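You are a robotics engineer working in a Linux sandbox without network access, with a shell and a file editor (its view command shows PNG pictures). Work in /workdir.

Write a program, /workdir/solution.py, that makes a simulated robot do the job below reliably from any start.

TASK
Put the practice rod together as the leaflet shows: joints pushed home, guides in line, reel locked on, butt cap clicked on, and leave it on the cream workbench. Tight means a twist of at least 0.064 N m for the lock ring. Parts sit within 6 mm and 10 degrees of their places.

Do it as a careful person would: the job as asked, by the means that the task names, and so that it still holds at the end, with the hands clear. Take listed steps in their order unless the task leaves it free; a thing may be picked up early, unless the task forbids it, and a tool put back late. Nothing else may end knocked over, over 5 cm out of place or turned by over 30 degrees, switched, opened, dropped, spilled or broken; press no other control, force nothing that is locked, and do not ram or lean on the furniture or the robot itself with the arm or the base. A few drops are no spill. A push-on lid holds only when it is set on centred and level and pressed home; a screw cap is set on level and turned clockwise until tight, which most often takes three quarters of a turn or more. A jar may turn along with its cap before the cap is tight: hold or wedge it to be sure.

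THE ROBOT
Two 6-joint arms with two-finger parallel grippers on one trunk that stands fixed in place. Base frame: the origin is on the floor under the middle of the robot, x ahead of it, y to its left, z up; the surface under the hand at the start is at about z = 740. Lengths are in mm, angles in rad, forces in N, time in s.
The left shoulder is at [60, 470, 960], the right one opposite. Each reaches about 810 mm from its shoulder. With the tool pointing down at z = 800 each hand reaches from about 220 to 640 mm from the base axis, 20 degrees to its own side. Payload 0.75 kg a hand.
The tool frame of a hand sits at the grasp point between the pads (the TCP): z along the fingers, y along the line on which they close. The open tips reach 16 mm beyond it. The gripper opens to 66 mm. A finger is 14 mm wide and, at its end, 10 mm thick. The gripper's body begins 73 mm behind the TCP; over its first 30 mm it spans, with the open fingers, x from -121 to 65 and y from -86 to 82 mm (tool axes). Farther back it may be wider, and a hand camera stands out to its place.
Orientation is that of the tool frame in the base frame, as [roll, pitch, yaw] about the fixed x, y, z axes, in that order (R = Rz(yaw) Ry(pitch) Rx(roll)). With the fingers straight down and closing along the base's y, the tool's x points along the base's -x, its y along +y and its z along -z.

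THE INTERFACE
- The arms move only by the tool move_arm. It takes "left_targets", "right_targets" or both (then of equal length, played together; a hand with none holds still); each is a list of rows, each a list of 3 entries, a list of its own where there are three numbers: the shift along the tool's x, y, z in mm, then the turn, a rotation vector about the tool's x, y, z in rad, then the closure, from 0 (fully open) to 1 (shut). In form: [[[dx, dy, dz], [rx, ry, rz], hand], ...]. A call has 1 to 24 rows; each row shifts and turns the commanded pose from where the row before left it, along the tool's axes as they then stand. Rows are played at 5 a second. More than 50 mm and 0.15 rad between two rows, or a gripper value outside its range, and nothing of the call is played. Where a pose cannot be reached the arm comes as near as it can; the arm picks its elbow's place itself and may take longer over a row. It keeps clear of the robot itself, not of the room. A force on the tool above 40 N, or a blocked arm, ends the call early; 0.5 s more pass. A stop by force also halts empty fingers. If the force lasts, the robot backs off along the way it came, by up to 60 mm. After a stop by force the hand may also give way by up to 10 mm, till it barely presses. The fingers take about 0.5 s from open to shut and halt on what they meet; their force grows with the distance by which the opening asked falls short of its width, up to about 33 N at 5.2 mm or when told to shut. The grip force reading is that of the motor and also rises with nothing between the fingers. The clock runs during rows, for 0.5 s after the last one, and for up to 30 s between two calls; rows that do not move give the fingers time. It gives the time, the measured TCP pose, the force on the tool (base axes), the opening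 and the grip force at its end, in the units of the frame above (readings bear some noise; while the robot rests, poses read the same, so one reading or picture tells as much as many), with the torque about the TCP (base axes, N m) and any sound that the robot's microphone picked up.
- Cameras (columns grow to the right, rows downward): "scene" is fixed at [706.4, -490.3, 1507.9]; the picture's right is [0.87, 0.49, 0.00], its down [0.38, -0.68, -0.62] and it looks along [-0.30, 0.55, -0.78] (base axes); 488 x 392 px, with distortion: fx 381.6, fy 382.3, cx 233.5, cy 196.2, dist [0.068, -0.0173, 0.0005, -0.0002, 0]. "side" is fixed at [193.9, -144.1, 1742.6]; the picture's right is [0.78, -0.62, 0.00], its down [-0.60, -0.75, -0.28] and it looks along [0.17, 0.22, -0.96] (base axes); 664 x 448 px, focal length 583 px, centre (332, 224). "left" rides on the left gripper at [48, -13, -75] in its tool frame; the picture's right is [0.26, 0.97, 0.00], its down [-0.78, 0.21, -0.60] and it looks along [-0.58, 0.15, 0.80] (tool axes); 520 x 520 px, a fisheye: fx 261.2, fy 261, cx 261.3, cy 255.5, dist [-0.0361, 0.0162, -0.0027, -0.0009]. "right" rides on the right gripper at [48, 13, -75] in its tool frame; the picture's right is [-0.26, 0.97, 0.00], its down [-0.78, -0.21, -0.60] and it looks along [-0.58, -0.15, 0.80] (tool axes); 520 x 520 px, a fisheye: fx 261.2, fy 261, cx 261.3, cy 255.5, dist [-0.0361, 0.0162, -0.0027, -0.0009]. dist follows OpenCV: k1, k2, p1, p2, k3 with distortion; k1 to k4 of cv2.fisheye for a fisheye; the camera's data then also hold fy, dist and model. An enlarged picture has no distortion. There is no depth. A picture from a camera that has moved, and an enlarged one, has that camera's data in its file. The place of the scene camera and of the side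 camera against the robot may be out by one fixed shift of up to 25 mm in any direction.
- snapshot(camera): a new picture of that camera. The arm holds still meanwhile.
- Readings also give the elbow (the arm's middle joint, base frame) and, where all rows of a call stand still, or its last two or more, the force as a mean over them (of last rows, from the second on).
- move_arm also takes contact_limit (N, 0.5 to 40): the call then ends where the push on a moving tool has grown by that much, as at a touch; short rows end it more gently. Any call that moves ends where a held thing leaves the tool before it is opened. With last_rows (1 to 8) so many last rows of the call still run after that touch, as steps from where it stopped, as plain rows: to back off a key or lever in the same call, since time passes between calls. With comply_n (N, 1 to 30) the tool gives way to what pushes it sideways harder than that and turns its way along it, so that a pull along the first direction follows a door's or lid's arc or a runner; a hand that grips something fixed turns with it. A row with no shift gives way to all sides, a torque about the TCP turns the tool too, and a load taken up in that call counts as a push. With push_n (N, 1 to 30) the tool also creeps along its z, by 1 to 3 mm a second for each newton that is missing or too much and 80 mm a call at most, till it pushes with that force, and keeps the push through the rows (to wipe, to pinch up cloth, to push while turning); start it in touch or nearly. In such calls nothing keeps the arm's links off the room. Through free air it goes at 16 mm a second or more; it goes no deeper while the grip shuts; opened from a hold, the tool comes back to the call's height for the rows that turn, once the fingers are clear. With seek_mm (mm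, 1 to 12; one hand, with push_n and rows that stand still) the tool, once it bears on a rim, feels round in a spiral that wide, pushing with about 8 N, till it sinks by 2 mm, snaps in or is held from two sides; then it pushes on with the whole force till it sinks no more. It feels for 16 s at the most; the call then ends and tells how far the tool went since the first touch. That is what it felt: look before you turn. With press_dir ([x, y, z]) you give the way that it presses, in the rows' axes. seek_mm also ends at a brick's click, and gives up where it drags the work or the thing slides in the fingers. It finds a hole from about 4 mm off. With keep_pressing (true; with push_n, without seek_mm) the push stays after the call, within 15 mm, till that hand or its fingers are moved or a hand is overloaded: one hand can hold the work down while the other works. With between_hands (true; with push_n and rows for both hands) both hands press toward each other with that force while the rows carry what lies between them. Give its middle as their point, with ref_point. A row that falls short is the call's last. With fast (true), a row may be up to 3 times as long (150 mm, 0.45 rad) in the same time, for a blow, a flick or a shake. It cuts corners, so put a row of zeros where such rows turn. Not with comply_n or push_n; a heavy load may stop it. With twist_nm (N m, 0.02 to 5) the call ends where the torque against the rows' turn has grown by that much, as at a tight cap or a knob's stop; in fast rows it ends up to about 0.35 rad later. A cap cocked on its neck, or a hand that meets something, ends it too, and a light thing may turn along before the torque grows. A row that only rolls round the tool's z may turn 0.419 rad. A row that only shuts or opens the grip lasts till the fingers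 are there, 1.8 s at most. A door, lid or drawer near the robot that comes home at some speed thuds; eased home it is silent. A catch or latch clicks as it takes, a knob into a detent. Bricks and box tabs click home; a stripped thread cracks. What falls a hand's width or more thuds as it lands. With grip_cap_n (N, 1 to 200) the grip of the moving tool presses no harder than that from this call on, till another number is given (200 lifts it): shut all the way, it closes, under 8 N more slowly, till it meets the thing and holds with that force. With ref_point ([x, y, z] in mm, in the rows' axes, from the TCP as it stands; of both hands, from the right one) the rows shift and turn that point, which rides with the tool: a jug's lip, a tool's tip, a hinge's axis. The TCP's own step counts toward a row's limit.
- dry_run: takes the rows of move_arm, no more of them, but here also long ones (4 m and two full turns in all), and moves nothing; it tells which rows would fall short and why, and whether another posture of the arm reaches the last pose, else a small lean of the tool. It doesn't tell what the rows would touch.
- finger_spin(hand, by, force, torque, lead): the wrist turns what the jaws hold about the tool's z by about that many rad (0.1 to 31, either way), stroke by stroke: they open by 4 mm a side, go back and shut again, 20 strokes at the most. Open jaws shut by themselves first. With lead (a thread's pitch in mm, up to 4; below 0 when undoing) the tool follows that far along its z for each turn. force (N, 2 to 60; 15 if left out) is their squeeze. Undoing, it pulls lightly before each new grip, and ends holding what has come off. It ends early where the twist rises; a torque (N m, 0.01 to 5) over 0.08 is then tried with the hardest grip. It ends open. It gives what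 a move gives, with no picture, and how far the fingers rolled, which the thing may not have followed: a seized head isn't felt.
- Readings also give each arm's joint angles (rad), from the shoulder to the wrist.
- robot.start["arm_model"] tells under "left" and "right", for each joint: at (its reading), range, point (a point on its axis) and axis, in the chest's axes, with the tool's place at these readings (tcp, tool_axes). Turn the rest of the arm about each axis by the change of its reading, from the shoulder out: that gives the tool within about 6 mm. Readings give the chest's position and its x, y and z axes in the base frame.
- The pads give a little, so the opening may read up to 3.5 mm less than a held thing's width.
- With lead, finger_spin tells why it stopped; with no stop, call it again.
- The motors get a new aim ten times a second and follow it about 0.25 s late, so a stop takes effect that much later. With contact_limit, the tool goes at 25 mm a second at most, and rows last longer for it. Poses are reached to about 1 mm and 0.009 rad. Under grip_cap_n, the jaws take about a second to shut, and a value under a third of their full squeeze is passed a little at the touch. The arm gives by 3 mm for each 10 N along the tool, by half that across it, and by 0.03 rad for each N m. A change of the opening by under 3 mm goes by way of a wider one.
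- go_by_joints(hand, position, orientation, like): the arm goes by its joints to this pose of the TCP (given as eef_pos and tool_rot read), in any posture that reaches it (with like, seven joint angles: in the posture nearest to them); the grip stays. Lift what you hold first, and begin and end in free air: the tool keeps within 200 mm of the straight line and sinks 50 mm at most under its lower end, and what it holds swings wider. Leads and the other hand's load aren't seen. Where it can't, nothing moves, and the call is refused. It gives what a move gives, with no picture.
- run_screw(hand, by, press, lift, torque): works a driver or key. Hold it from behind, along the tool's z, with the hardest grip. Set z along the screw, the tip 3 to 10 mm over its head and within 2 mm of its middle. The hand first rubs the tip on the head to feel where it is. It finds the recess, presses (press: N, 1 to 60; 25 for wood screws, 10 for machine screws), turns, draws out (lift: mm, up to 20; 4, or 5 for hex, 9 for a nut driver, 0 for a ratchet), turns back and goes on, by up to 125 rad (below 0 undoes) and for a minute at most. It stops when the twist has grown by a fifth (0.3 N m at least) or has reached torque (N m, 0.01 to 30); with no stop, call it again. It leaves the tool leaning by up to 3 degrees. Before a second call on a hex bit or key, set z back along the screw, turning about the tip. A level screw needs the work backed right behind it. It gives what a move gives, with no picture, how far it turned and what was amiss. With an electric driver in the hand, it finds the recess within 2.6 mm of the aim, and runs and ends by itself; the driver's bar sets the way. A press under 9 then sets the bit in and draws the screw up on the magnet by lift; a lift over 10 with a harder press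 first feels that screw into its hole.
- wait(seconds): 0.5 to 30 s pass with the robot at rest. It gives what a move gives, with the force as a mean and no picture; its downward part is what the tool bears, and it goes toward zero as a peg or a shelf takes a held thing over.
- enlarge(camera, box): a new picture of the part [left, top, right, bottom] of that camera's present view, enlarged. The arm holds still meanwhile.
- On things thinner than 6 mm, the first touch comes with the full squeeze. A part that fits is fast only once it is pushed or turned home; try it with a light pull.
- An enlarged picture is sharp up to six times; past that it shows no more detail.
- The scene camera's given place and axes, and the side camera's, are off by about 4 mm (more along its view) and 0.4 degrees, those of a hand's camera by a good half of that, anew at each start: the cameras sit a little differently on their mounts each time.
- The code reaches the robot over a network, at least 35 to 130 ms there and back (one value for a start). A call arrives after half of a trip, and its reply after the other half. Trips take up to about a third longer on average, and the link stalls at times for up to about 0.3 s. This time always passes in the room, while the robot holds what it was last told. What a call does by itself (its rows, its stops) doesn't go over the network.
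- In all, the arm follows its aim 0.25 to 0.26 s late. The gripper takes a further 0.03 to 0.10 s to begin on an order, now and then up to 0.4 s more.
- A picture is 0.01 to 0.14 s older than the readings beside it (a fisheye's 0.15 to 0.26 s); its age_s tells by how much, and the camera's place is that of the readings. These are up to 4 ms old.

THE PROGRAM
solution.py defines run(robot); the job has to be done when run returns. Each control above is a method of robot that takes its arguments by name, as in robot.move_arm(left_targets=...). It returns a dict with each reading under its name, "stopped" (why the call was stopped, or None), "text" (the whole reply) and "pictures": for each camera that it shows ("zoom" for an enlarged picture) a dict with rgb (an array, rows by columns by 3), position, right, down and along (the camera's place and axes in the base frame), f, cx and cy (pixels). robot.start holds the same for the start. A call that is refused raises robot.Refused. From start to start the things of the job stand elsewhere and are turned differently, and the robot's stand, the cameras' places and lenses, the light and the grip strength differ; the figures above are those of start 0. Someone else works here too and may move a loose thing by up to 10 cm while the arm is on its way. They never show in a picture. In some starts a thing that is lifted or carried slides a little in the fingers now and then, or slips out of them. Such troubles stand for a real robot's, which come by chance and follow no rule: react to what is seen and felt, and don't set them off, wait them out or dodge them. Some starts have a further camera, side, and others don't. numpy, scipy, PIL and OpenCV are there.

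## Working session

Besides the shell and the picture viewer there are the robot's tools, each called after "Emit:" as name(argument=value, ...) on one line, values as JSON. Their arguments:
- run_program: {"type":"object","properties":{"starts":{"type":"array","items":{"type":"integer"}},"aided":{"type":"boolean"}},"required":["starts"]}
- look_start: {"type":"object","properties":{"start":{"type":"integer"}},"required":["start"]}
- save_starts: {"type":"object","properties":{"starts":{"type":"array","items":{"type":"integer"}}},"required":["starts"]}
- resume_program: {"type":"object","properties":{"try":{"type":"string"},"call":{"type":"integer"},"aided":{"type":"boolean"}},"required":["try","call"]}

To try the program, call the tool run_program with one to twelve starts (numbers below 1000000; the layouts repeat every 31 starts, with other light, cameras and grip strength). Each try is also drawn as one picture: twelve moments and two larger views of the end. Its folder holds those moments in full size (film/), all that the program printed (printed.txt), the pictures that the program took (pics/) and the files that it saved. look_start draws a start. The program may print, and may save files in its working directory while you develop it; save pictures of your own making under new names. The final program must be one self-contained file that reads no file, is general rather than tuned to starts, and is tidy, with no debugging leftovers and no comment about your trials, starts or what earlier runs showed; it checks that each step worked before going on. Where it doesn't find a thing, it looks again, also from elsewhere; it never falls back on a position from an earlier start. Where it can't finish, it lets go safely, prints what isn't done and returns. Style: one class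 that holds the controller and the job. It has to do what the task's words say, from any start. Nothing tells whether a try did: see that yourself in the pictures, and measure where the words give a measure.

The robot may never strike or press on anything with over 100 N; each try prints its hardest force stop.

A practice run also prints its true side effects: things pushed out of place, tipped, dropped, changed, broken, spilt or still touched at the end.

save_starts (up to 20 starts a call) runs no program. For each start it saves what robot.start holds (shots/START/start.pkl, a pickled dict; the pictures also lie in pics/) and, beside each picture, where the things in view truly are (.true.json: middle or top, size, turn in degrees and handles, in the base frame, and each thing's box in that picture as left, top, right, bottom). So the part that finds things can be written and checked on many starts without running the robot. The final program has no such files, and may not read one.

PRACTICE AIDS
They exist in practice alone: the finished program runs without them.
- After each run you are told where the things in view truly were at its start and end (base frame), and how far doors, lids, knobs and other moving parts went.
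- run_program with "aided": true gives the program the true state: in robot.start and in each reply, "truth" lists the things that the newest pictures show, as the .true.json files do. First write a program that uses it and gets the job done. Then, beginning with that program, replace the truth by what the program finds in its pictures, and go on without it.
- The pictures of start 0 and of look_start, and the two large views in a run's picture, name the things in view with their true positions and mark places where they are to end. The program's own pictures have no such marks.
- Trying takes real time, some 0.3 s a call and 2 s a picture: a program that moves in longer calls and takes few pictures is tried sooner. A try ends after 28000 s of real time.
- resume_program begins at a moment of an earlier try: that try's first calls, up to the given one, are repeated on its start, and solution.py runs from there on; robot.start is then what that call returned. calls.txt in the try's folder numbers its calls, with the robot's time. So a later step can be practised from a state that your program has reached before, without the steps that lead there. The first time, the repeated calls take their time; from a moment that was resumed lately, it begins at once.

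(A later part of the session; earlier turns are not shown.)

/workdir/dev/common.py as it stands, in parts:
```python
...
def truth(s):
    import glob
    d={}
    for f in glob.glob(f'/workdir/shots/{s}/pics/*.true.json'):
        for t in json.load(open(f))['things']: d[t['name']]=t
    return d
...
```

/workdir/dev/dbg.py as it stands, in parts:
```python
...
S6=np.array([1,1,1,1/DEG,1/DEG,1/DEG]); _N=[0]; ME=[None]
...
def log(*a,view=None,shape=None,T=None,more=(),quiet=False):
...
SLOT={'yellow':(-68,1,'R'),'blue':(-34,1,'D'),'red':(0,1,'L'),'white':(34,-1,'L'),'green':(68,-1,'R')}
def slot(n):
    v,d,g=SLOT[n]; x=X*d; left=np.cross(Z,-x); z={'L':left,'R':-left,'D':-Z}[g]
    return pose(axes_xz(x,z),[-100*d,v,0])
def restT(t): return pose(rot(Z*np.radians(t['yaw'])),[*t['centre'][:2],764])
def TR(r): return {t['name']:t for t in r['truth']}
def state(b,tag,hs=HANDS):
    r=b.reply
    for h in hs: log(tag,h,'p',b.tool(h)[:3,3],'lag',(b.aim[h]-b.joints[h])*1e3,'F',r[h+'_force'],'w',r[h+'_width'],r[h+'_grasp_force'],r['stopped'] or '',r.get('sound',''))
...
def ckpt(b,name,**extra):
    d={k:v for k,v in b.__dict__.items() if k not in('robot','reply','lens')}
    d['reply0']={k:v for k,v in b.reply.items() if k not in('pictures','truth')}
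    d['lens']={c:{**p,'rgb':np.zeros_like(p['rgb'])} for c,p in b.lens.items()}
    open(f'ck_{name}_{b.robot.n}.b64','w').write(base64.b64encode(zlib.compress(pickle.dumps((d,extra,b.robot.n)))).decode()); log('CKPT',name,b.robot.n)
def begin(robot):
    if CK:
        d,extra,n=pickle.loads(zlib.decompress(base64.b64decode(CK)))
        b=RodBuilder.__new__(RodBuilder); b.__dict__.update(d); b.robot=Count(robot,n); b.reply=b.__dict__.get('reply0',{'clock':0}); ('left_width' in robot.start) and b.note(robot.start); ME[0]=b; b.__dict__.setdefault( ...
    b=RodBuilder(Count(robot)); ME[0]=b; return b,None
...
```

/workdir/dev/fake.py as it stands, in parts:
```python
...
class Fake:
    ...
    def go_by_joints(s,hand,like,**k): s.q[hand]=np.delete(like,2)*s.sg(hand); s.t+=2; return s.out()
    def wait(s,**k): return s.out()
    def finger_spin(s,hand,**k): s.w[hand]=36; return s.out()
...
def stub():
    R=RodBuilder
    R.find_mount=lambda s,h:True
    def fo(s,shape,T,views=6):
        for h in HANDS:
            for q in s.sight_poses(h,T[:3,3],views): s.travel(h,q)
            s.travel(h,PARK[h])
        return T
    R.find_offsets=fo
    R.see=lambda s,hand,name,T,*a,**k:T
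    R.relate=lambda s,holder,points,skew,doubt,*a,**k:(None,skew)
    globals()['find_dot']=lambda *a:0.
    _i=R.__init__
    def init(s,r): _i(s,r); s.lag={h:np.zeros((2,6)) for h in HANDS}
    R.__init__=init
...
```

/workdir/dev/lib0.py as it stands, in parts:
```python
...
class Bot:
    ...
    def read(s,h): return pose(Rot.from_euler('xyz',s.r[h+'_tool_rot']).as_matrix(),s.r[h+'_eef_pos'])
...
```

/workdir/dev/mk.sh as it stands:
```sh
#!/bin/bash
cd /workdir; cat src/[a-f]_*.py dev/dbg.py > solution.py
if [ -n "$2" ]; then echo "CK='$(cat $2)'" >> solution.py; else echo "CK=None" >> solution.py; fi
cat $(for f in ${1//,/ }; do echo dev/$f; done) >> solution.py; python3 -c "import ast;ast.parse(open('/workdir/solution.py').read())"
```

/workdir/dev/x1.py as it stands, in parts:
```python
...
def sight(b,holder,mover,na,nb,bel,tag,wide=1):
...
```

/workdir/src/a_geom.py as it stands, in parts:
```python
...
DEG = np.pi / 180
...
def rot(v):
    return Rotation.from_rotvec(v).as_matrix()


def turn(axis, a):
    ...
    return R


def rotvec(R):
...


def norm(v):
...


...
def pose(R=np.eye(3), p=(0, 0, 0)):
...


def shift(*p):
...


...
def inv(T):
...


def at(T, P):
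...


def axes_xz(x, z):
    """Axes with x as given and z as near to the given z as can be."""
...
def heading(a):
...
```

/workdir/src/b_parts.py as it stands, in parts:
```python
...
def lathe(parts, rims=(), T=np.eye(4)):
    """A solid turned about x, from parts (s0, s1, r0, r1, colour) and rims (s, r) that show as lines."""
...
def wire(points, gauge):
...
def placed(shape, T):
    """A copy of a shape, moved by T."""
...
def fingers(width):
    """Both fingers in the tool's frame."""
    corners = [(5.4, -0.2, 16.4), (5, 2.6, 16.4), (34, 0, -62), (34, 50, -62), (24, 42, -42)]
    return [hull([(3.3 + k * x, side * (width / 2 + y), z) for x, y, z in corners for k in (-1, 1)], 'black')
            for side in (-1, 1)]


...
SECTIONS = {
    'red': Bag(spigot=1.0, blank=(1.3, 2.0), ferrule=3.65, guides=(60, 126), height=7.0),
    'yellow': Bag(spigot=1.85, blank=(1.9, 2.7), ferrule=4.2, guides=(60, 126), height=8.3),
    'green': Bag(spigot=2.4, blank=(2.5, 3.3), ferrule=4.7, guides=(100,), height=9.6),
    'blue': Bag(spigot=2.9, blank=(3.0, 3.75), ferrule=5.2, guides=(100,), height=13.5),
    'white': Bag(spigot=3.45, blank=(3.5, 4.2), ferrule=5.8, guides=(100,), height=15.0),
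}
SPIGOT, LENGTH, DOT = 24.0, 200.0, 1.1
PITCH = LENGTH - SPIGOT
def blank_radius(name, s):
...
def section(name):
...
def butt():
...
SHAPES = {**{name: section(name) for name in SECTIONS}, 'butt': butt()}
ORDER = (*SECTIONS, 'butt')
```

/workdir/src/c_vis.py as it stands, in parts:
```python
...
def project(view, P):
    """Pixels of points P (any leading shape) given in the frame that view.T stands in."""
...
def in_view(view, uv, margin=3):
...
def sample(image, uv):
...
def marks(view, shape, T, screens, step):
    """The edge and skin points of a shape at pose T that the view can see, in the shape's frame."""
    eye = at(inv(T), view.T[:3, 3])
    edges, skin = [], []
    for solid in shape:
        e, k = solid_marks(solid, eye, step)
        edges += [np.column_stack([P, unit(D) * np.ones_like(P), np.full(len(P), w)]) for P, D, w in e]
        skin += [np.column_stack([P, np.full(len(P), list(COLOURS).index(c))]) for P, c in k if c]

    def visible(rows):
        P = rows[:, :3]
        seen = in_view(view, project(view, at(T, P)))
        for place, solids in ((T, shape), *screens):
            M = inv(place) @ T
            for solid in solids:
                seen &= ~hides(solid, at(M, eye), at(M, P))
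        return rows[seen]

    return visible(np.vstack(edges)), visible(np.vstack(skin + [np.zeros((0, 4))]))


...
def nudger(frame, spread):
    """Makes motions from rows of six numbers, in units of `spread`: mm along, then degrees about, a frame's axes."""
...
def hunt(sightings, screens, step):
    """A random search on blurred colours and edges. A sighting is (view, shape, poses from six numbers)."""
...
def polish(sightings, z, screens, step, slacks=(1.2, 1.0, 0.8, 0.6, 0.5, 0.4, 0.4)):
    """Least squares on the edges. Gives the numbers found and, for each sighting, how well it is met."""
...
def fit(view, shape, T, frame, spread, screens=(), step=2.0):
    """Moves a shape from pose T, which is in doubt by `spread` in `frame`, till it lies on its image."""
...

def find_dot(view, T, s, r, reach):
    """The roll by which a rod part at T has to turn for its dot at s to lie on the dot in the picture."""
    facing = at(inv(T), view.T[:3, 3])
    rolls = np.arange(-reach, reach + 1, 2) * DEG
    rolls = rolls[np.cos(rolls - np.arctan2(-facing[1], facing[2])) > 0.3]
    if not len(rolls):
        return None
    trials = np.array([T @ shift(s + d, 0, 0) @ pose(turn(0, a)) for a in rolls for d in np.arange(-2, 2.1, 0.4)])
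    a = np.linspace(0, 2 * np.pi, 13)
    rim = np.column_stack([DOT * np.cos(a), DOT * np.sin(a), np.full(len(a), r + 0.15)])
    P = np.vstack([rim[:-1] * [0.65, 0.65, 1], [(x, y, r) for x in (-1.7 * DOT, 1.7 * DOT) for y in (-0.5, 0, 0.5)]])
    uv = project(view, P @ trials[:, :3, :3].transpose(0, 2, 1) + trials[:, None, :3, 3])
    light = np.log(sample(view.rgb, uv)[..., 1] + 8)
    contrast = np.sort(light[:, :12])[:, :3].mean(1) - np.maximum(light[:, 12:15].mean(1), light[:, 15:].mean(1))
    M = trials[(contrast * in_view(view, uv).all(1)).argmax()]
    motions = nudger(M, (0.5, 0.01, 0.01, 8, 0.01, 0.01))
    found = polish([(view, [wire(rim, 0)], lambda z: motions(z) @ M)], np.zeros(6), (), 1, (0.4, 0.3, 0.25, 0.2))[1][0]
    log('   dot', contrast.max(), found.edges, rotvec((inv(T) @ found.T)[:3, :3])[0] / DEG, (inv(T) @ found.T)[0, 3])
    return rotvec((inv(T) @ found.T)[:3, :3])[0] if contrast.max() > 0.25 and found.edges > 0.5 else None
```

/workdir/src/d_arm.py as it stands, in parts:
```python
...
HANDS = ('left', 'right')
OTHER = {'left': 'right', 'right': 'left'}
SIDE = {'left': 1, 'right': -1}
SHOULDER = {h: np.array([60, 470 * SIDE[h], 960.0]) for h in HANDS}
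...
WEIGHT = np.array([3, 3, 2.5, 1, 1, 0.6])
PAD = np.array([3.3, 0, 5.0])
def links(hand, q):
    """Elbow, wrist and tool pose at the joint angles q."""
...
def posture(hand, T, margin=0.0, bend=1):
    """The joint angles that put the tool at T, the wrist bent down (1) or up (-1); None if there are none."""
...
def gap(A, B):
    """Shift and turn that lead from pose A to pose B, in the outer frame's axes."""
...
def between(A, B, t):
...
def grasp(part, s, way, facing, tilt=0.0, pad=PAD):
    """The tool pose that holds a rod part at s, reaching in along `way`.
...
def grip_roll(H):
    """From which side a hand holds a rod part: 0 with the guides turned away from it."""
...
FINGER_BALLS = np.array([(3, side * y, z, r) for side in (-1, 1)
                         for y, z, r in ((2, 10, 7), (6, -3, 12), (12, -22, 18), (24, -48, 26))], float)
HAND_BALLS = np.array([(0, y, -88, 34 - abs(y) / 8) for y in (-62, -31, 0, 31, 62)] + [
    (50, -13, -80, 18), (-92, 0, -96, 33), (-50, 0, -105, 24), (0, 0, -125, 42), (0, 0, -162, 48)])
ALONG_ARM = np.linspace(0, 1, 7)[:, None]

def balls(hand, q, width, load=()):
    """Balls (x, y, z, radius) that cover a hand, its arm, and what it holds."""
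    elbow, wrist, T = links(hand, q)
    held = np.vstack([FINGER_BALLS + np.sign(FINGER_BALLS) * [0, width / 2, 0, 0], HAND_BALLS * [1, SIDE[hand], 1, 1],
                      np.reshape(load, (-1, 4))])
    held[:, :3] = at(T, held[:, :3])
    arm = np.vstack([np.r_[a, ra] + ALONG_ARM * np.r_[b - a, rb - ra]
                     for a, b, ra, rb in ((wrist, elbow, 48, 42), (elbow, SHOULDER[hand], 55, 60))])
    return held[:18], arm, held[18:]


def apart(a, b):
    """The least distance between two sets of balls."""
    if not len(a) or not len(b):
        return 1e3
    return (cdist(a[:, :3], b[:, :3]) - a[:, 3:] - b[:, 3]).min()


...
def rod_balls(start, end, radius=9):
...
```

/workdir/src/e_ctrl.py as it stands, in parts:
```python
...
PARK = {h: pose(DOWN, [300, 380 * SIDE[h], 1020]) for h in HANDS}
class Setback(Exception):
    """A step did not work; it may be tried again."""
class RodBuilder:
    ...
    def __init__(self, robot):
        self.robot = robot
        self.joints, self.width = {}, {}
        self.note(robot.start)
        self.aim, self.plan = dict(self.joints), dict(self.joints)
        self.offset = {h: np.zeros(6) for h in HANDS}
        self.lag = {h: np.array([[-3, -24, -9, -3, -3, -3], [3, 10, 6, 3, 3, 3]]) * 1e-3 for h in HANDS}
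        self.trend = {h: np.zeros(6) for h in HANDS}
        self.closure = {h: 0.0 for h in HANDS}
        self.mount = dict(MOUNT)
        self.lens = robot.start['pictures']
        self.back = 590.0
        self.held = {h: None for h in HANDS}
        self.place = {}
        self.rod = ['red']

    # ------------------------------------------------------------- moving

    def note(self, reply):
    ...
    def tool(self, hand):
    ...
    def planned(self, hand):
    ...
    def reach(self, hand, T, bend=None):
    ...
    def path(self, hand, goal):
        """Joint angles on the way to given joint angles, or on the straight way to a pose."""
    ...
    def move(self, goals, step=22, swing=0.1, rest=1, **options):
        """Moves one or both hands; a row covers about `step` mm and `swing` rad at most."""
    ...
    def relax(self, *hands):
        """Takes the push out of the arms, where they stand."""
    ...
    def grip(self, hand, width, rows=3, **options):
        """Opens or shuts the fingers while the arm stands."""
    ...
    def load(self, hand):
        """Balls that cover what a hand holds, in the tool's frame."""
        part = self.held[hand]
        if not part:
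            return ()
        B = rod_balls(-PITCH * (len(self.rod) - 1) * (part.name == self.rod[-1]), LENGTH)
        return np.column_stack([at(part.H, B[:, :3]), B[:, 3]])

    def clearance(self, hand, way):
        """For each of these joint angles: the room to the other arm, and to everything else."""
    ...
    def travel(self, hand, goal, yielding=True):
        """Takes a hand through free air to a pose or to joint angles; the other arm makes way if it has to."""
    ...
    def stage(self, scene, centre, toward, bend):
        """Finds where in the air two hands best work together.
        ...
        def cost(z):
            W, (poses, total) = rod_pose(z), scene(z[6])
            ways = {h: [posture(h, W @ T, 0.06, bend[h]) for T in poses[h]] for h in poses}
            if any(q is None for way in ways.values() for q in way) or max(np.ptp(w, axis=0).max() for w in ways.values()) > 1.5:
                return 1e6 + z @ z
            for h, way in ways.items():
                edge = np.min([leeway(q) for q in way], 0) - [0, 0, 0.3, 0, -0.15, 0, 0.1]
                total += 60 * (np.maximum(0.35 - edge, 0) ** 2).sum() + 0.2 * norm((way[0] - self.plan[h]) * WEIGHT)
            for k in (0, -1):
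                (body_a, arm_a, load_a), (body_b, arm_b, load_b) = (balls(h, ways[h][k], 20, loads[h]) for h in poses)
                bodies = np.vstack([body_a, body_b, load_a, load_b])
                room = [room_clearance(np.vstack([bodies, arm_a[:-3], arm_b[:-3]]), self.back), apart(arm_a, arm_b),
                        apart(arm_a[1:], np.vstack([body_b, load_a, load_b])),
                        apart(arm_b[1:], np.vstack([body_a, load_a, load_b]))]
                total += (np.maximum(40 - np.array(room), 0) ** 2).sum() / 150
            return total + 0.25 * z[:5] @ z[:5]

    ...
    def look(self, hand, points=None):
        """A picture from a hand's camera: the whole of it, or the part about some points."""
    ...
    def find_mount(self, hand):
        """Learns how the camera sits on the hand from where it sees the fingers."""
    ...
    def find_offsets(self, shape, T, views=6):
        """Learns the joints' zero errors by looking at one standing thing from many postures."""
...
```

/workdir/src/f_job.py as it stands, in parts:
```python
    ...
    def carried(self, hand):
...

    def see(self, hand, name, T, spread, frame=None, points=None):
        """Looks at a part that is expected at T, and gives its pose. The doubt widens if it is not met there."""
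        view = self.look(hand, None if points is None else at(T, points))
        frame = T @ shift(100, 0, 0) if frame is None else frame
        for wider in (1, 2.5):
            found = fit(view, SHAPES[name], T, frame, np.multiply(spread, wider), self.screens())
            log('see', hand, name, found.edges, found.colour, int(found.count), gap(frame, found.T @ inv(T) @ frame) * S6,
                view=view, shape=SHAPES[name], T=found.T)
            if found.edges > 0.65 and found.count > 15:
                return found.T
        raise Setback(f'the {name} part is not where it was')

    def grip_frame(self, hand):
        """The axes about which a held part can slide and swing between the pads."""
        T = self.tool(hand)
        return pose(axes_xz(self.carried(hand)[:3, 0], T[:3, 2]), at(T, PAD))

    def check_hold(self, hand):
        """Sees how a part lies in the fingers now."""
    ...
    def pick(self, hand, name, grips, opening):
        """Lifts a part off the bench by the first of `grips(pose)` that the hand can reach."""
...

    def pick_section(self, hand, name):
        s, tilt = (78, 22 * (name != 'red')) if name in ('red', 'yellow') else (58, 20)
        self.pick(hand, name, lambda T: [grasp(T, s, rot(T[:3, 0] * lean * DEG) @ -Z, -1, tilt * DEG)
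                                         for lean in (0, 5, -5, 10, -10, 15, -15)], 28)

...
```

View /workdir/v/s1.png

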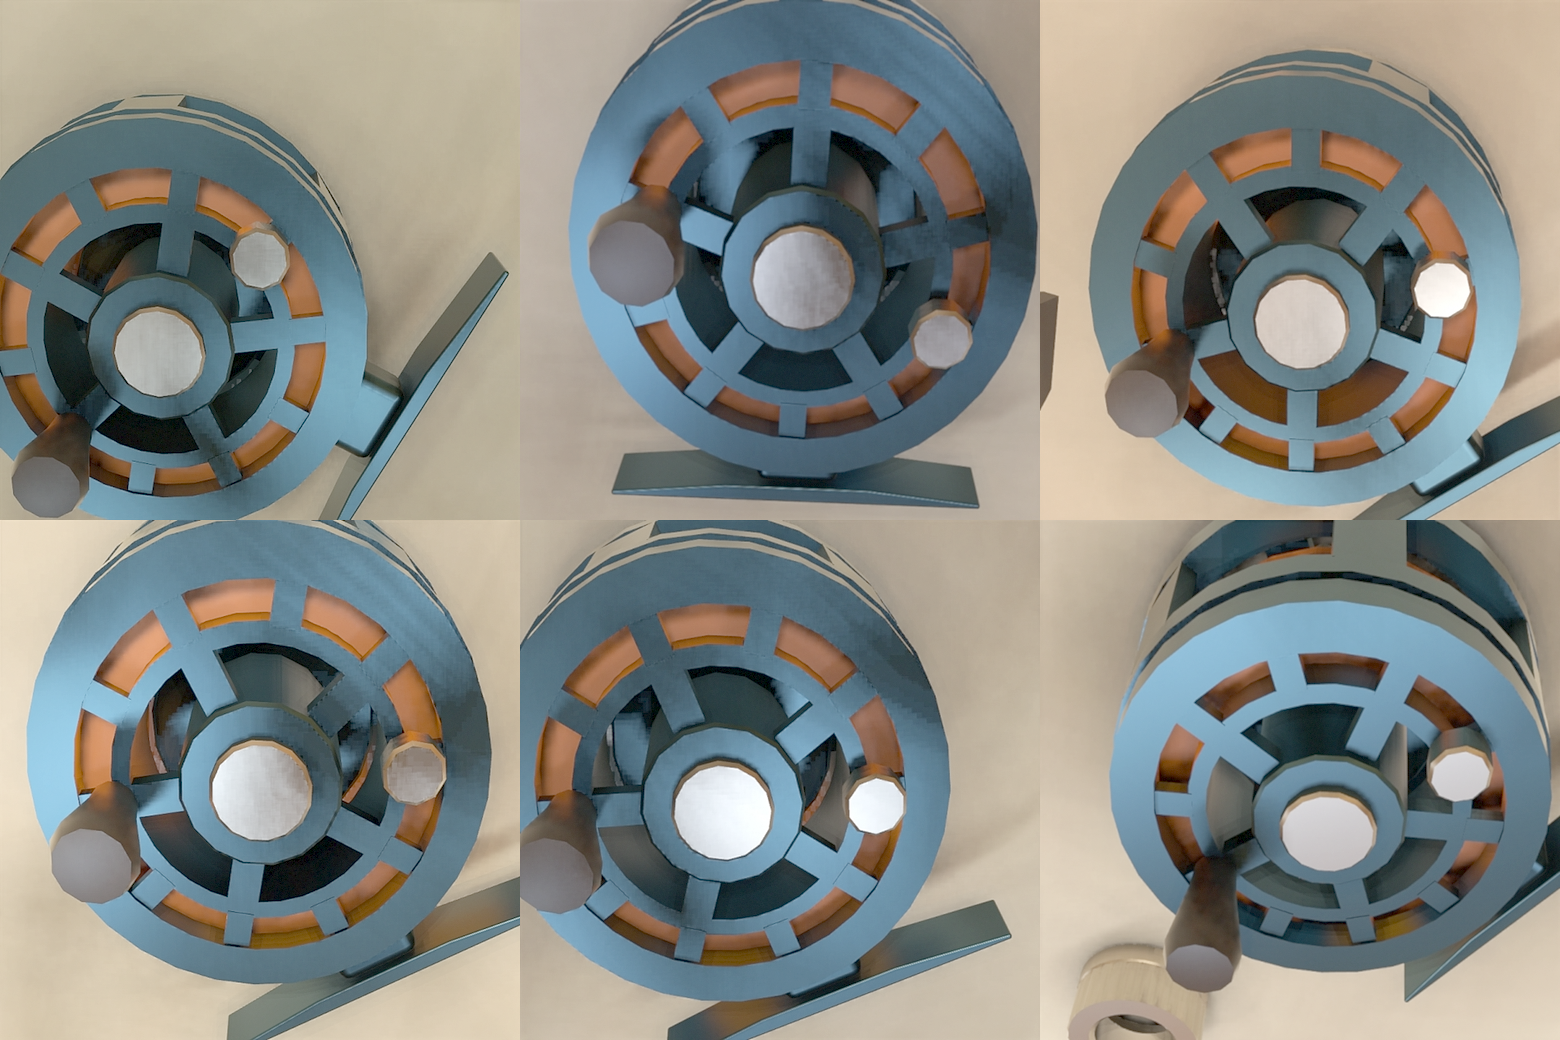

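```bash
cd /workdir && python3 - <<'E'
import re
def sub(f,a,b,n=1):
    s=open(f).read(); assert s.count(a)>=1,(f,a); open(f,'w').write(s.replace(a,b,n))
sub('src/b_parts.py','(34, 0, -62), (34, 50, -62)','(34, 6.6, -62), (34, 50, -62)')
sub('src/b_parts.py','SPIGOT, LENGTH, DOT = 24.0, 200.0, 1.1','SPIGOT, LENGTH, BUTT, DOT = 24.0, 200.0, 277.0, 1.22')
s=open('src/c_vis.py').read()
s=s[:s.index('def find_dot')]+'''def find_dot(view, name, T, s):
    """The roll by which a rod part at T has to turn for its dot at s to lie on the dot in the picture."""
    cuts = (25, 33, 43) if s < 100 else (166, 176.5, 190)
    blank = [lathe([(a, b, blank_radius(name, a), blank_radius(name, b), None) for a, b in zip(cuts, cuts[1:])])]
    aside = nudger(T @ shift(s, 0, 0), (0.01, 0.5, 0.5, 0.01, 0.5, 0.5))
    T = polish([(view, blank, lambda z: aside(z) @ T)], np.zeros(6), (), 0.5, (0.6, 0.4, 0.3, 0.25))[1][0].T
    eye, r, a = at(inv(T), view.T[:3, 3]), blank_radius(name, s), np.linspace(0, 2 * np.pi, 25)
    rolls = [roll for roll in np.arange(-30, 31, 2) * DEG if np.cos(roll - np.arctan2(-eye[1], eye[2])) > 0.3]
    if not rolls:
        return None
    trials = np.array([T @ shift(s + d, 0, 0) @ pose(turn(0, roll)) for roll in rolls for d in np.arange(-2, 2.1, 0.4)])
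    rim = np.column_stack([DOT * np.cos(a), DOT * np.sin(a), np.full(len(a), r + 0.08)])
    P = np.vstack([rim[:-1:2] * [0.7, 0.7, 1], [(x, y, r) for x in (-1.6 * DOT, 1.6 * DOT) for y in (-0.5, 0, 0.5)]])
    uv = project(view, P @ trials[:, :3, :3].transpose(0, 2, 1) + trials[:, None, :3, 3])
    light = np.log(sample(view.rgb, uv)[..., 1] + 8)
    contrast = np.sort(light[:, :12])[:, :3].mean(1) - np.maximum(light[:, 12:15].mean(1), light[:, 15:].mean(1))
    contrast *= in_view(view, uv).all(1)
    M = trials[contrast.argmax()]
    around = nudger(M, (0.5, 0.01, 0.01, 8, 0.01, 0.01))
    found = polish([(view, [wire(rim, 0)], lambda z: around(z) @ M)], np.zeros(6), (), 1, (0.5, 0.4, 0.3, 0.25))[1][0]
    log('   dot', contrast.max(), found.edges, rotvec((inv(T) @ found.T)[:3, :3])[0] / DEG, (inv(T) @ found.T)[0, 3])
    return rotvec((inv(T) @ found.T)[:3, :3])[0] if contrast.max() > 0.2 and found.edges > 0.45 else None
'''
open('src/c_vis.py','w').write(s)
sub('src/c_vis.py','''    return visible(np.vstack(edges)), visible(np.vstack(skin + [np.zeros((0, 4))]))''',
'''    edges = visible(np.vstack(edges))
    ends = project(view, at(T, [edges[:, :3], edges[:, :3] + step * edges[:, 3:6]]))
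    edges[:, 6] *= np.clip(norm(ends[1] - ends[0]) / 3.5, 0.05, 1)
    return edges, visible(np.vstack(skin + [np.zeros((0, 4))]))''')
sub('src/e_ctrl.py','''        B = rod_balls(-PITCH * (len(self.rod) - 1) * (part.name == self.rod[-1]), LENGTH)
''','''        names = self.rod if part.name in self.rod else [part.name]
        k = names.index(part.name)
        B = rod_balls(-PITCH * k, PITCH * (len(names) - 1 - k) + (BUTT if names[-1] == 'butt' else LENGTH))
''')
sub('src/e_ctrl.py',"        self.rod = ['red']\n","        self.rod = ['red']\n        self.skew = np.eye(4)\n        self.twist = 0.0\n")
s=open('src/f_job.py').read()
a=s.index('    def see('); b=s.index('    def grip_frame')
s=s[:a]+'''    def shape(self, name):
        """A part together with the parts that are joined to it."""
        if name not in self.rod:
            return SHAPES[name]
        k = self.rod.index(name)
        return [solid for i, other in enumerate(self.rod) if abs(i - k) < 2
                for solid in placed(SHAPES[other], shift(PITCH * (i - k), 0, 0))]

    def see(self, hand, name, T, spread, frame=None, points=None):
        """Looks at a part that is expected at T, and gives its pose. The doubt widens if it is not met there."""
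        view, shape = self.look(hand, None if points is None else at(T, points)), self.shape(name)
        frame = T @ shift(100, 0, 0) if frame is None else frame
        for wider in (1, 2.5):
            found = fit(view, shape, T, frame, np.multiply(spread, wider), self.screens())
            log('see', hand, name, found.edges, found.colour, int(found.count), gap(frame, found.T @ inv(T) @ frame) * S6,
                view=view, shape=shape, T=found.T)
            if found.edges + 0.2 * found.colour > 0.65 and found.count > 15:
                return found.T
        raise Setback(f'the {name} part is not where it was')

'''+s[b:]
a=s.index('    def pick_section(')
s=s[:a]+'''    def pick_rod_part(self, hand, name):
        s, tilt = {'red': (78, 0), 'yellow': (78, 22), 'butt': (68, 20)}.get(name, (58, 20))
        self.pick(hand, name, lambda T: [grasp(T, s, rot(T[:3, 0] * lean * DEG) @ -Z, -1, tilt * DEG)
                                         for lean in (0, 5, -5, 10, -10, 15, -15, 20, -20, 26, -26, 32, -32)],
                  42 if name == 'butt' else 28)

    def hand_over(self, giver, name, s, roll, play=8, tilt=15, opening=40):
        """The other hand takes the upright rod by a part, at s, with its camera toward the butt."""
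        taker, part = OTHER[giver], self.held[giver]
        onward = shift(PITCH * (ORDER.index(name) - ORDER.index(part.name)), 0, 0)

        def grip_at(T, u):
            return grasp(T, s, T[:3, :3] @ turn(0, (roll + play * u) * DEG) @ Z, 1, tilt * DEG)

        def scene(u):
            G, H = grip_at(np.eye(4), u), inv(part.H @ onward)
            close = apart(*[at4(T, hand_balls(h, 20))[8:] for h, T in ((giver, H), (taker, G))])
            return {giver: [H, H @ shift(0, 0, -60), H], taker: [G @ shift(0, 0, -45), G]}, u * u + (max(0, 15 - close) / 3) ** 2

        W, u = self.stage(scene, (s + at(inv(part.H @ onward), PAD)[0]) / 2, -Z, {giver: np.sign(self.plan[giver][4]), taker: -1})
        self.travel(giver, W @ inv(part.H @ onward))
        self.check_hold(giver)
        self.closure[taker] = 1 - opening / 66
        T = self.carried(giver) @ onward
        self.travel(taker, self.reach(taker, grip_at(T, u) @ shift(0, 0, -45), -1), False)
        T = self.see(taker, name, T, (4, 4, 4, 3, 2, 2), T @ shift(s, 0, 0))
        self.move({taker: grip_at(T, u) @ shift(0, 0, -16)}, step=8)
        T = self.see(taker, name, T, (2, 2, 2, 2, 1, 1), T @ shift(s, 0, 0))
        self.move({taker: grip_at(T, u)}, step=5)
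        H = inv(self.tool(taker)) @ T
        log('   before closing', at(inv(H), PAD), 'g', grip_roll(H) / DEG)
        self.grip(taker, 0, 4)
        if self.width[taker] < 0.8:
            raise Setback(f'the {taker} hand missed the rod')
        self.held[taker] = Bag(name=name, H=shift(0, -at(H, s * X)[1], 0) @ H)
        self.relax(giver, taker)
        self.let_go(giver)
        self.check_hold(taker)

    def let_go(self, hand, back=60):
        self.grip(hand, min(66, self.width[hand] + 26))
        self.held[hand] = None
        self.move({hand: self.planned(hand) @ shift(0, 0, -back)}, step=12)

    # ------------------------------------------------------------ joining

    def relate(self, holder, points, doubt):
        """Sees two held parts with both cameras, and learns by what skew the worker's pose differs from its reading."""
        worker, skew = OTHER[holder], self.skew
        shape = {h: SHAPES[self.held[h].name] for h in HANDS}
        place = {holder: self.carried(holder), worker: skew @ self.carried(worker)}
        frame = {holder: self.grip_frame(holder), worker: skew @ self.grip_frame(worker)}
        points = np.vstack([at(place[holder], points[0]), at(place[worker], points[1])])
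        views = {holder: self.look(holder, points), worker: self.look(worker, at(inv(skew), points))}
        views[worker].T = skew @ views[worker].T
        screens = [(self.tool(holder), fingers(self.width[holder])), (skew @ self.tool(worker), fingers(self.width[worker]))]
        for wider in (1, 3):
            solids = screens + [(place[h], shape[h]) for h in HANDS if doubt < 2]
            T = {h: fit(views[h], shape[h], place[h], frame[h], np.array([1, 0.4, 1, 0.1, 1, 0.5]) * wider, solids, 1.2).T
                 for h in HANDS}
            arm = nudger(shift(points.mean(0)), np.array([1, 1, 1, 0.4, 0.4, 0.4]) * doubt * wider)
            z = hunt([(views[holder], shape[worker], lambda z: arm(z) @ T[worker]),
                      (views[worker], shape[holder], lambda z: np.linalg.inv(arm(z)) @ T[holder])], solids, 1.2)
            slide = {h: nudger(frame[h], (1, 0.4, 1.5, 0.1, 2, 0.5)) for h in HANDS}
            sightings = [(views[holder], shape[holder], lambda z: slide[holder](z[:, 6:12]) @ T[holder]),
                         (views[holder], shape[worker], lambda z: arm(z[:, :6]) @ slide[worker](z[:, 12:]) @ T[worker]),
                         (views[worker], shape[worker], lambda z: slide[worker](z[:, 12:]) @ T[worker]),
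                         (views[worker], shape[holder],
                          lambda z: np.linalg.inv(arm(z[:, :6])) @ slide[holder](z[:, 6:12]) @ T[holder])]
            z, found = polish(sightings, np.r_[z, np.zeros(12)], solids, 1.2)
            log('relate', np.array([f.edges for f in found]), [int(f.count) for f in found], gap(found[0].T, found[1].T)[3:] / DEG, at(inv(found[0].T), found[1].T[:3, 3]),
                view=views[holder], shape=shape[holder], T=found[0].T, more=[(shape[worker], found[1].T)], quiet=True)
            log(view=views[worker], shape=shape[worker], T=found[2].T, more=[(shape[holder], found[3].T)])
            if min(f.edges for f in found) > 0.5 and np.mean([f.edges for f in found]) > 0.7 and min(f.count for f in found) > 8:
                self.held[holder].H = inv(self.tool(holder)) @ found[0].T
                self.held[worker].H = inv(skew @ self.tool(worker)) @ found[2].T
                self.skew = arm(z[None, :6])[0] @ skew
                return views[holder]
        raise Setback('the two parts are not seen together')

    def relation(self, holder):
        """The pose of the worker's part in the frame of the holder's."""
        return inv(self.carried(holder)) @ self.skew @ self.carried(OTHER[holder])

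    def sight_joint(self, holder, doubt=1):
        """Sees how spigot and ferrule stand to each other, with the roll taken from the dots."""
        worker = OTHER[holder]
        view = self.relate(holder, ([168 * X], [34 * X]), doubt)
        for h, s, T in ((holder, 173.3, self.carried(holder)), (worker, 29.8, self.skew @ self.carried(worker))):
            roll = find_dot(view, self.held[h].name, T, s)
            if roll is not None:
                self.held[h].H = self.held[h].H @ pose(turn(0, roll))
        M = self.relation(holder)
        log('   joint', M[:3, 3] - LENGTH * X, rotvec(M[:3, :3]) / DEG)
        return M

    def aimed(self, holder, goal, share=1.0):
        """The worker's pose that takes its part, by a share of the way, to `goal` in the frame of the holder's part."""
        A, M = inv(self.skew) @ self.carried(holder), self.relation(holder)
        return A @ between(M, goal, share) @ inv(M) @ inv(A) @ self.planned(OTHER[holder])

    def onward(self, holder, d):
        """The worker's planned pose, shifted by d in the axes of the holder's part."""
        return shift((inv(self.skew) @ self.carried(holder))[:3, :3] @ d) @ self.planned(OTHER[holder])

    def line_up(self, holder, goal, run_up, sight, doubt):
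        """Brings the worker's part to `goal`, till `sight()` finds it there within `doubt` (mm and degrees).

        Friction makes a joint's place depend on its way there, so each joint always comes from the side
        from which it comes on the stroke that follows: from `run_up`.
        """
        worker, sides = OTHER[holder], None
        for attempt in range(10):
            G = self.aimed(holder, goal, 0.75 if attempt else 1)
            q = self.reach(worker, G)
            back = self.reach(worker, self.onward(holder, run_up) @ inv(self.planned(worker)) @ G) - q
            sides = np.sign(back) if sides is None else sides
            self.move({worker: q + sides * np.maximum(abs(back), 0.012)}, step=8, rest=0)
            self.move({worker: q}, step=5)
            error = gap(goal, sight()) * [1, 1, 1, 1 / DEG, 1 / DEG, 1 / DEG]
            if norm(error / doubt) < 1 + 0.08 * attempt:
                return
        raise Setback(f'the {self.held[worker].name} part does not come into line')

    def join(self, holder):
        """Pushes the spigot of the worker's part home in the ferrule of the holder's, dots in line."""
        worker = OTHER[holder]
        a, b = self.held[holder], self.held[worker]
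        poses = {holder: [inv(a.H), inv(a.H) @ shift(0, 0, -70), shift(6, 0, 0) @ inv(a.H)],
                 worker: [shift(LENGTH + 45, 0, 0) @ inv(b.H), shift(PITCH - 12, 0, 0) @ inv(b.H)]}
        W, _ = self.stage(lambda u: (poses, u * u), LENGTH, -Z, {worker: 1, holder: -1})
        self.travel(holder, W @ inv(a.H))
        self.check_hold(holder)
        self.travel(worker, self.carried(holder) @ poses[worker][0], False)
        self.check_hold(worker)
        self.skew = np.eye(4)
        self.move({worker: self.carried(holder) @ shift(LENGTH + 11, 0, 0) @ inv(b.H)}, step=8)
        self.sight_joint(holder, 4)

        def in_line(s):
            return pose(turn(0, -0.6 * self.twist), s * X)

        for attempt in range(4):
            self.line_up(holder, in_line(LENGTH + 4.5), 13 * X, lambda: self.sight_joint(holder), (4, 1.3, 1.3, 4, 3, 3))
            before = self.plan[worker]
            self.move({worker: self.onward(holder, (LENGTH - 7 - self.relation(holder)[0, 3]) * X)}, step=3)
            M = self.sight_joint(holder)
            if norm(M[1:3, 3]) < 1.6 and M[0, 3] < LENGTH - 3.5:
                break
            log('MISSED')
            self.move({worker: before}, step=5)
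            self.sight_joint(holder, 1.5)
        else:
            raise Setback(f'the {b.name} spigot does not find its ferrule')
        for attempt in range(3):
            if abs(gap(M, in_line(0))[3]) < 2.5 * DEG:
                break
            self.move({worker: self.aimed(holder, in_line(M[0, 3] - 2), 0.8)}, step=3)
            M = self.sight_joint(holder)
        for extra in (7, 11, 15):
            home = self.aimed(holder, in_line(PITCH - extra))
            self.move({worker: home, holder: shift(0.4 * extra * self.carried(holder)[:3, 0]) @ self.planned(holder)}, step=4)
            state(self, 'pushed')
            self.relax(holder, worker)
            M = self.sight_joint(holder, 1.5)
            if M[0, 3] < PITCH + 0.8:
                self.rod.append(b.name)
                self.twist += rotvec(M[:3, :3])[0]
                self.let_go(holder)
                return
        raise Setback(f'the {b.name} spigot does not go home')
'''
open('src/f_job.py','w').write(s)
s=open('src/d_arm.py').read()
a=s.index('def balls('); b=s.index('def apart')
s=s[:a]+'''def at4(T, B):
    """Balls (x, y, z, radius), moved by T."""
    B = np.reshape(B, (-1, 4))
    return np.column_stack([at(T, B[:, :3]), B[:, 3]])


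def hand_balls(hand, width):
    """Balls that cover the fingers (the first eight) and the rest of a hand, in the tool's frame."""
    return np.vstack([FINGER_BALLS + np.sign(FINGER_BALLS) * [0, width / 2, 0, 0], HAND_BALLS * [1, SIDE[hand], 1, 1]])


def balls(hand, q, width, load=()):
    """Balls that cover a hand, its arm, and what it holds."""
    elbow, wrist, T = links(hand, q)
    arm = np.vstack([np.r_[a, ra] + ALONG_ARM * np.r_[b - a, rb - ra]
                     for a, b, ra, rb in ((wrist, elbow, 48, 42), (elbow, SHOULDER[hand], 55, 60))])
    return at4(T, hand_balls(hand, width)), arm, at4(T, load)


'''+s[b:]
open('src/d_arm.py','w').write(s)
sub('src/e_ctrl.py',"return np.column_stack([at(part.H, B[:, :3]), B[:, 3]])","return at4(part.H, B)")
E
cat > dev/e15.py <<'E'
def buttT(t):
    a=np.radians(t['yaw']); x=heading(a)
    if x[1]>0: x=-x
    z=np.cross(Z,-x)
    return pose(axes_xz(x,z),np.array([*t['centre'][:2],766])-138.5*x-0.5*z)
def calibrate(b,robot):
    t=TR(robot.start); b.back=t['cork-gripped butt section']['centre'][0]+40
    b.move({h:b.reach(h,PARK[h]) for h in HANDS},step=30)
    for h in HANDS: log(h,b.find_mount(h),b.mount[h][:3,3])
    ALL=sum([placed(section(n),slot(n)) for n in SLOT],[])
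    R0=b.find_offsets(ALL,restT(t['section rest']))
    b.place={n:R0@slot(n) for n in SLOT}; b.place['butt']=buttT(t['cork-gripped butt section']); b.t0=t
    ckpt(b,'cal')
def joints(b):
    ROLL={'red':206,'yellow':156,'green':124,'blue':208}
    for i,n in enumerate(SECTIONS):
        if i<len(b.rod)-(b.held['right'] is None): continue
        b.pick_rod_part('left',n)
        if i: b.join('right')
        if n=='white': break
        b.hand_over('left',n,155,ROLL[n]); ckpt(b,'over_'+n)
    ckpt(b,'white')
    b.hand_over('left','blue',60,80,25)
    b.hand_over('right','white',155,190); ckpt(b,'over_white')
    b.pick_rod_part('right','butt')
    b.join('left'); ckpt(b,'butt')
E
cat > dev/e16.py <<'E'
def run(robot):
    b,k=begin(robot)
    if not k: calibrate(b,robot)
    joints(b)
    b.check_hold('right')
E
dev/mk.sh e15.py,e16.py && cd dev && time python3 fake.py 0 1 3 5 && grep -E "stage" /tmp/fk/log.txt | cut -c1-200
```

```text
Traceback (most recent call last):
  File "/workdir/dev/fake.py", line 51, in <module>
    try: run(f); r='ok'
         ~~~^^^
  File "<string>", line 1249, in run
  File "<string>", line 1238, in joints
  File "<string>", line 1119, in join
  File "<string>", line 1069, in sight_joint
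TypeError: stub.<locals>.<lambda>() missing 1 required positional argument: 'doubt'

real	0m3.099s
user	0m2.901s
sys	0m0.118s
```

```bash
cd /workdir/dev && sed -i 's/R.relate=lambda s,holder,points,skew,doubt,\*a,\*\*k:(None,skew)/R.relate=lambda *a,**k:None/' fake.py && time python3 fake.py 0 1 3 5 && grep -E "stage" /tmp/fk/log.txt | cut -c1-200
```

```text
0 Setback('there is no free way for the left hand [[126.08 112.05]\n [111.28  49.16]]') sim 322 calls 143 cpu 10 stages ['1.65', '2.29', '0.64', '1.74', '0.38', '1.49', '0.83', '1.91', '2.55'] yield 7
1 Setback('there is no free way for the left hand [[125.9  110.76]\n [115.16  49.16]]') sim 316 calls 141 cpu 13 stages ['1.71', '2.51', '0.65', '1.78', '0.46', '1.56', '0.90', '2.00', '2.55'] yield 6
3 Setback('there is no free way for the left hand [[125.4  113.89]\n [113.83  49.16]]') sim 318 calls 141 cpu 11 stages ['1.58', '2.22', '0.62', '1.89', '0.46', '1.53', '0.90', '1.78', '2.56'] yield 4
5 Setback('there is no free way for the left hand [[125.46 113.89]\n [113.92  49.16]]') sim 325 calls 143 cpu 11 stages ['1.59', '2.51', '0.68', '1.99', '0.48', '1.55', '0.83', '1.71', '2.56'] yield 4
  92.0  stage 1.59 [-0.56  0.04  0.15  0.79 -0.09 -1.2   0.15] [-0.61  0.82  1.   -1.43  1.65 -1.21] [ 0.55  0.58  1.52 -1.72 -1.23  0.94]
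 130.6  stage 2.51 [-0.47  0.48  1.62 -0.88  0.97 -0.86  0.02] [ 0.88  0.29  1.3  -2.49 -0.61  2.5 ] [-1.36  0.9   1.33  1.73  1.66  0.76]
 151.2  stage 0.68 [ 0.05 -0.25  0.1   0.16  0.74 -0.69 -0.08] [-1.22  0.8   1.46  2.22  1.52  0.59] [ 0.51  0.51  1.54 -1.84 -1.15  1.2 ]
 188.8  stage 1.99 [-0.21 -0.05  1.53 -0.32 -0.83 -0.57 -0.07] [ 0.64  0.3   1.58 -1.47 -0.96  1.32] [-1.17  0.63  1.89  2.42  1.32  0.53]
 215.4  stage 0.48 [-0.39 -0.41  0.02  0.03 -0.31 -0.47 -0.03] [-1.14  0.58  1.79  2.64  1.2   0.41] [ 0.48  0.63  1.59 -1.66 -1.34  0.92]
 244.8  stage 1.55 [-0.57 -0.14  1.44 -0.1  -0.95 -0.52  0.02] [ 0.58  0.49  1.29 -1.62 -1.41  1.3 ] [-0.6   0.87  1.36 -1.78  1.62 -1.02]
 268.0  stage 0.83 [-0.05 -0.3  -0.35  0.22  0.1  -0.94 -0.07] [-0.81  0.67  1.78 -2.69  1.32 -0.26] [ 0.61  0.42  2.02 -1.09 -0.86  0.59]
 299.8  stage 1.71 [-0.3   0.32  1.47  0.36 -0.99 -1.29 -0.01] [ 0.62  0.64  1.   -1.69 -1.45  1.34] [-0.52  0.87  1.31 -1.67  1.67 -1.01]
 322.4  stage 2.56 [ 0.41  0.06  1.57 -0.18  0.03  0.85  0.21] [-1.19  0.8   1.52  2.14  1.45  0.69] [ 1.3   0.56  0.83  1.91 -1.41 -1.82]
real	0m45.724s
user	0m45.495s
sys	0m0.184s
```

```bash
cd /workdir && python3 - <<'E'
def sub(f,a,b,n=1):
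    s=open(f).read(); assert s.count(a)>=1,(f,a); open(f,'w').write(s.replace(a,b,n))
sub('src/e_ctrl.py',"total += 60 * (np.maximum(0.35 - edge, 0) ** 2).sum() + 0.2 * norm((way[0] - self.plan[h]) * WEIGHT)",
"total += 60 * (np.maximum(0.35 - edge, 0) ** 2).sum()\n                total += max(0.2, len(loads[h]) / 60) * norm((way[0] - self.plan[h]) * WEIGHT)")
sub('dev/e15.py',"'blue',60,80,25","'blue',60,-10,25")
E
dev/mk.sh e15.py,e16.py && cd dev && time python3 fake.py 0 1 3 5 && grep -E "stage" /tmp/fk/log.txt | cut -c1-200 | tail -5
```

```text
0 ok sim 443 calls 192 cpu 9 stages ['1.68', '2.26', '0.64', '1.94', '0.58', '1.80', '1.13', '3.86', '2.51', '4.98', '5.10'] yield 6
1 ok sim 432 calls 189 cpu 10 stages ['1.76', '2.71', '0.75', '1.75', '0.85', '3.05', '1.00', '4.13', '2.18', '4.89', '4.68'] yield 7
3 ok sim 429 calls 188 cpu 9 stages ['1.61', '2.35', '0.65', '1.98', '0.89', '1.76', '1.12', '3.29', '2.36', '4.94', '4.71'] yield 3
5 ok sim 432 calls 187 cpu 10 stages ['1.63', '2.41', '0.65', '2.04', '0.89', '1.78', '1.12', '3.29', '2.36', '4.94', '5.19'] yield 3
 266.2  stage 1.12 [ 0.39 -0.03 -0.16  0.28 -0.34 -0.71 -0.01] [-0.61  0.75  1.45 -2.06  1.4  -0.79] [ 0.89  0.42  2.08 -0.05 -0.76  0.03]
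 297.8  stage 3.29 [-0.56  0.87  1.47  0.1  -1.09 -1.18 -0.15] [ 0.71  0.54  1.24 -1.54 -1.14  1.29] [-0.48  0.9   1.27 -1.57  1.89 -1.13]
 321.0  stage 2.36 [ 0.4  -0.14  1.45  0.47 -0.05  1.67  0.09] [-0.6   0.92  1.31 -2.05  1.48 -0.74] [ 1.33  0.46  1.12  1.74 -1.38 -1.58]
 347.0  stage 4.94 [ 0.19 -0.3   0.55  0.31 -0.24  0.71  0.04] [ 0.56  0.41  1.2  -1.8  -1.28  1.52] [-0.59  0.65  1.68  1.41 -0.95 -0.79]
 400.4  stage 5.19 [-0.91 -0.32  2.8   0.51 -0.1   0.69 -0.06] [-0.8   0.2   1.34  2.01 -0.79 -1.8 ] [ 1.3   0.87  1.27 -1.95  1.81 -0.99]
real	0m38.767s
user	0m38.531s
sys	0m0.192s
```

```bash
cd /workdir && cat > dev/e17.py <<'E'
def peek(b,hand,P,size,az,el,dist,tag):
    """camera at distance from P, azimuth az (from P), elevation el"""
    d=heading(az*DEG)*np.cos(el*DEG)+Z*np.sin(el*DEG); best=None
    for roll in range(0,360,20):
      for off in (10,25,38):
        R=axes_xz(np.cross(d,Z) if el<89 else X,-d)@turn(2,roll*DEG)@turn(0,-off*DEG)
        T=pose(R,P+dist*d)@inv(b.mount[hand]); q=posture(hand,T,0.1)
        if q is None: continue
        B=np.vstack(balls(hand,q,66)[:2]); zc=(B[:,2]-B[:,3]).min()
        if zc<800 or b.clearance(hand,[q]).min()<8: continue
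        c=norm((q-b.plan[hand])*WEIGHT)+off/40
        if best is None or c<best[0]: best=(c,q)
    if best is None: log('no view',tag,az,el); return
    b.travel(hand,best[1]); pts=[P+size*v for v in (X,-X,Y,-Y,Z,-Z)]
    log(tag,az,el,view=b.look(hand,pts))
def survey(b):
    t=b.t0
    for name,size,views in (('small fly reel',40,[(180,85,150),(180,35,170),(-90,35,170),(90,40,170),(20,45,170)]),('lock ring',16,[(180,80,140),(180,35,170)]),('butt cap',16,[(180,80,140),(180,35,170)])):
        P=np.array(t[name]['centre'],float); hand='right' if P[1]<60 else 'left'
        for az,el,dist in views: peek(b,hand,P,size,az,el,dist,name)
    for s,size,views in ((188,16,[(180,35,150),(-130,35,150),(180,80,140)]),(255,26,[(180,35,150),(-110,35,160),(180,80,140)]),(30,28,[(180,35,150)])):
        for az,el,dist in views: peek(b,'right',at(b.place['butt'],s*X),size,az,el,dist,'butt %d'%s)
def run(robot):
    b,k=begin(robot)
    if not k: calibrate(b,robot)
    if abs(b.t0['small fly reel']['centre'][0]-XX)<2: return survey(b)
    joints(b)
    b.check_hold('right')
E
python3 - <<'E'
import sys; sys.path.insert(0,'/workdir/dev')
from common import truth
for s in range(31):
    t=truth(s); print(s,*[[int(x) for x in t[n]['centre'][:2]] if n in t else None for n in ('small fly reel','lock ring','butt cap','cork-gripped butt section','section rest')],int(t['small fly reel']['yaw']),[int(x) for x in t['cream workbench'].get('top',t['cream workbench'].get('centre'))[:2]])
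print(truth(0)['small fly reel'],truth(0)['lock ring'],truth(0)['butt cap'],truth(0)['grip rest'])
E
```

```text
0 [468, -103] [570, 69] [418, -268] [570, -181] [391, 137] 153 [525, -20]
1 [359, -87] [482, -82] [562, 14] [541, -200] [367, 158] 171 [525, -70]
2 [425, -28] [549, -43] [495, -268] [589, -249] [495, 223] 115 [625, -20]
3 [407, 23] [469, -116] [473, -227] [576, -197] [512, 206] 171 [575, 30]
4 [382, -2] [411, -102] [335, -197] [551, -153] [404, 307] -177 [525, 30]
5 [588, -67] [452, -265] [469, -72] [687, -274] [542, 253] 130 [675, -20]
6 [499, 80] [345, -57] [485, -271] [631, -178] [519, 299] 118 [575, 30]
7 [563, -94] [410, 5] [405, -79] [543, -327] [506, 180] 141 [575, -70]
8 [571, -34] [425, -175] [386, -334] [592, -268] [478, 181] 155 [575, -70]
9 [435, -76] [497, 70] [425, 19] [542, -161] [438, 247] 163 [525, -20]
10 [317, 57] [404, 100] [285, -316] [498, -258] [450, 265] 143 [525, -20]
11 [446, -6] [480, -94] [521, -318] [585, -180] [478, 167] 146 [575, 30]
12 [460, 52] [578, 67] [565, -17] [630, -56] [487, 229] 140 [625, 80]
13 [488, 7] [440, -178] [517, -123] [640, -106] [532, 254] 145 [625, 30]
14 [463, 84] [307, 133] [439, -95] [557, -110] [469, 282] 145 [525, 80]
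15 [501, 58] [473, -227] [406, -259] [600, -180] [493, 252] 138 [575, 30]
16 [432, -28] [511, 17] [586, 33] [578, -209] [522, 195] 147 [575, 30]
17 [364, 158] [583, 202] [402, -39] [550, -18] [387, 355] 137 [525, 130]
18 [347, 64] [472, 92] [273, -79] [555, -178] [468, 266] 131 [575, 30]
19 [489, 33] [446, -138] [501, -289] [592, -60] [539, 285] 128 [575, 80]
20 [520, 67] [562, -9] [599, -255] [687, -159] [583, 311] 168 [675, 30]
21 [505, -5] [372, 54] [369, -159] [611, -249] [528, 204] 163 [575, -20]
22 [364, -119] [299, -304] [345, -447] [521, -255] [455, 98] 162 [525, -70]
23 [431, -11] [350, -213] [403, -91] [580, -147] [474, 205] 162 [575, 30]
24 [464, 48] [398, -53] [364, -190] [505, -197] [419, 243] 113 [525, 30]
25 [500, -62] [280, -83] [349, -51] [509, -282] [396, 143] 154 [525, -20]
26 [576, 42] [490, -44] [479, -370] [617, -212] [551, 268] 113 [625, -20]
27 [473, -48] [590, 237] [367, -103] [632, -176] [393, 241] 160 [575, 30]
28 [561, -30] [479, -57] [665, -327] [549, -260] [458, 258] 175 [575, -20]
29 [409, 80] [462, 182] [391, -99] [517, -31] [455, 335] 148 [525, 80]
30 [391, 93] [381, -5] [422, -207] [567, -154] [472, 257] 133 [575, 80]
{'name': 'small fly reel', 'centre': [468.0, -103.0, 758.0], 'size': [24.0, 74.0, 63.0], 'yaw': 153.0, 'tilt': 90, 'foot_top_z': [746.0, 770.0], 'box': [12, 135, 64, 203]} {'name': 'lock ring', 'centre': [570.0, 69.0, 748.0], 'size': [28.0, 28.0, 16.0], 'yaw': 116.0, 'tilt': 0, 'foot_top_z': [740.0, 756.0]} {'name': 'butt cap', 'centre': [418.0, -268.0, 750.0], 'size': [26.0, 26.0, 20.0], 'yaw': 110.0, 'tilt': 0, 'foot_top_z': [740.0, 760.0]} {'name': 'grip rest', 'centre': [569.0, -171.0, 752.0], 'size': [140.0, 52.0, 24.0], 'yaw': -88.0, 'tilt': 0, 'foot_top_z': [740.0, 764.0], 'box': [2, 194, 23, 208]}
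```

```bash
cd /workdir && sed -i 's/-XX)<2/-382)<2/' dev/e17.py && dev/mk.sh e15.py,e17.py && cd dev && python3 fake.py 4 && grep "no view" /tmp/fk/log.txt
```

```text
Traceback (most recent call last):
  File "/workdir/dev/fake.py", line 51, in <module>
    try: run(f); r='ok'
         ~~~^^^
  File "<string>", line 1272, in run
  File "<string>", line 1266, in survey
  File "<string>", line 1261, in peek
  File "<string>", line 859, in look
  File "<string>", line 1192, in __getattr__
AttributeError: 'Fake' object has no attribute 'enlarge'
```

```bash
cd /workdir/dev && sed -i "s/^    def wait(s,\*\*k): return s.out()/&\n    def enlarge(s,camera,box): return dict(text='',pictures={'zoom':s.start['pictures'][camera]})/" fake.py && python3 fake.py 4 && grep "no view" /tmp/fk/log.txt
```

```text
4 ok sim 145 calls 43 cpu 1 stages [] yield 0
  89.2  no view small fly reel 90 40
  89.2  no view small fly reel 20 45
 102.6  no view butt cap 180 35
```

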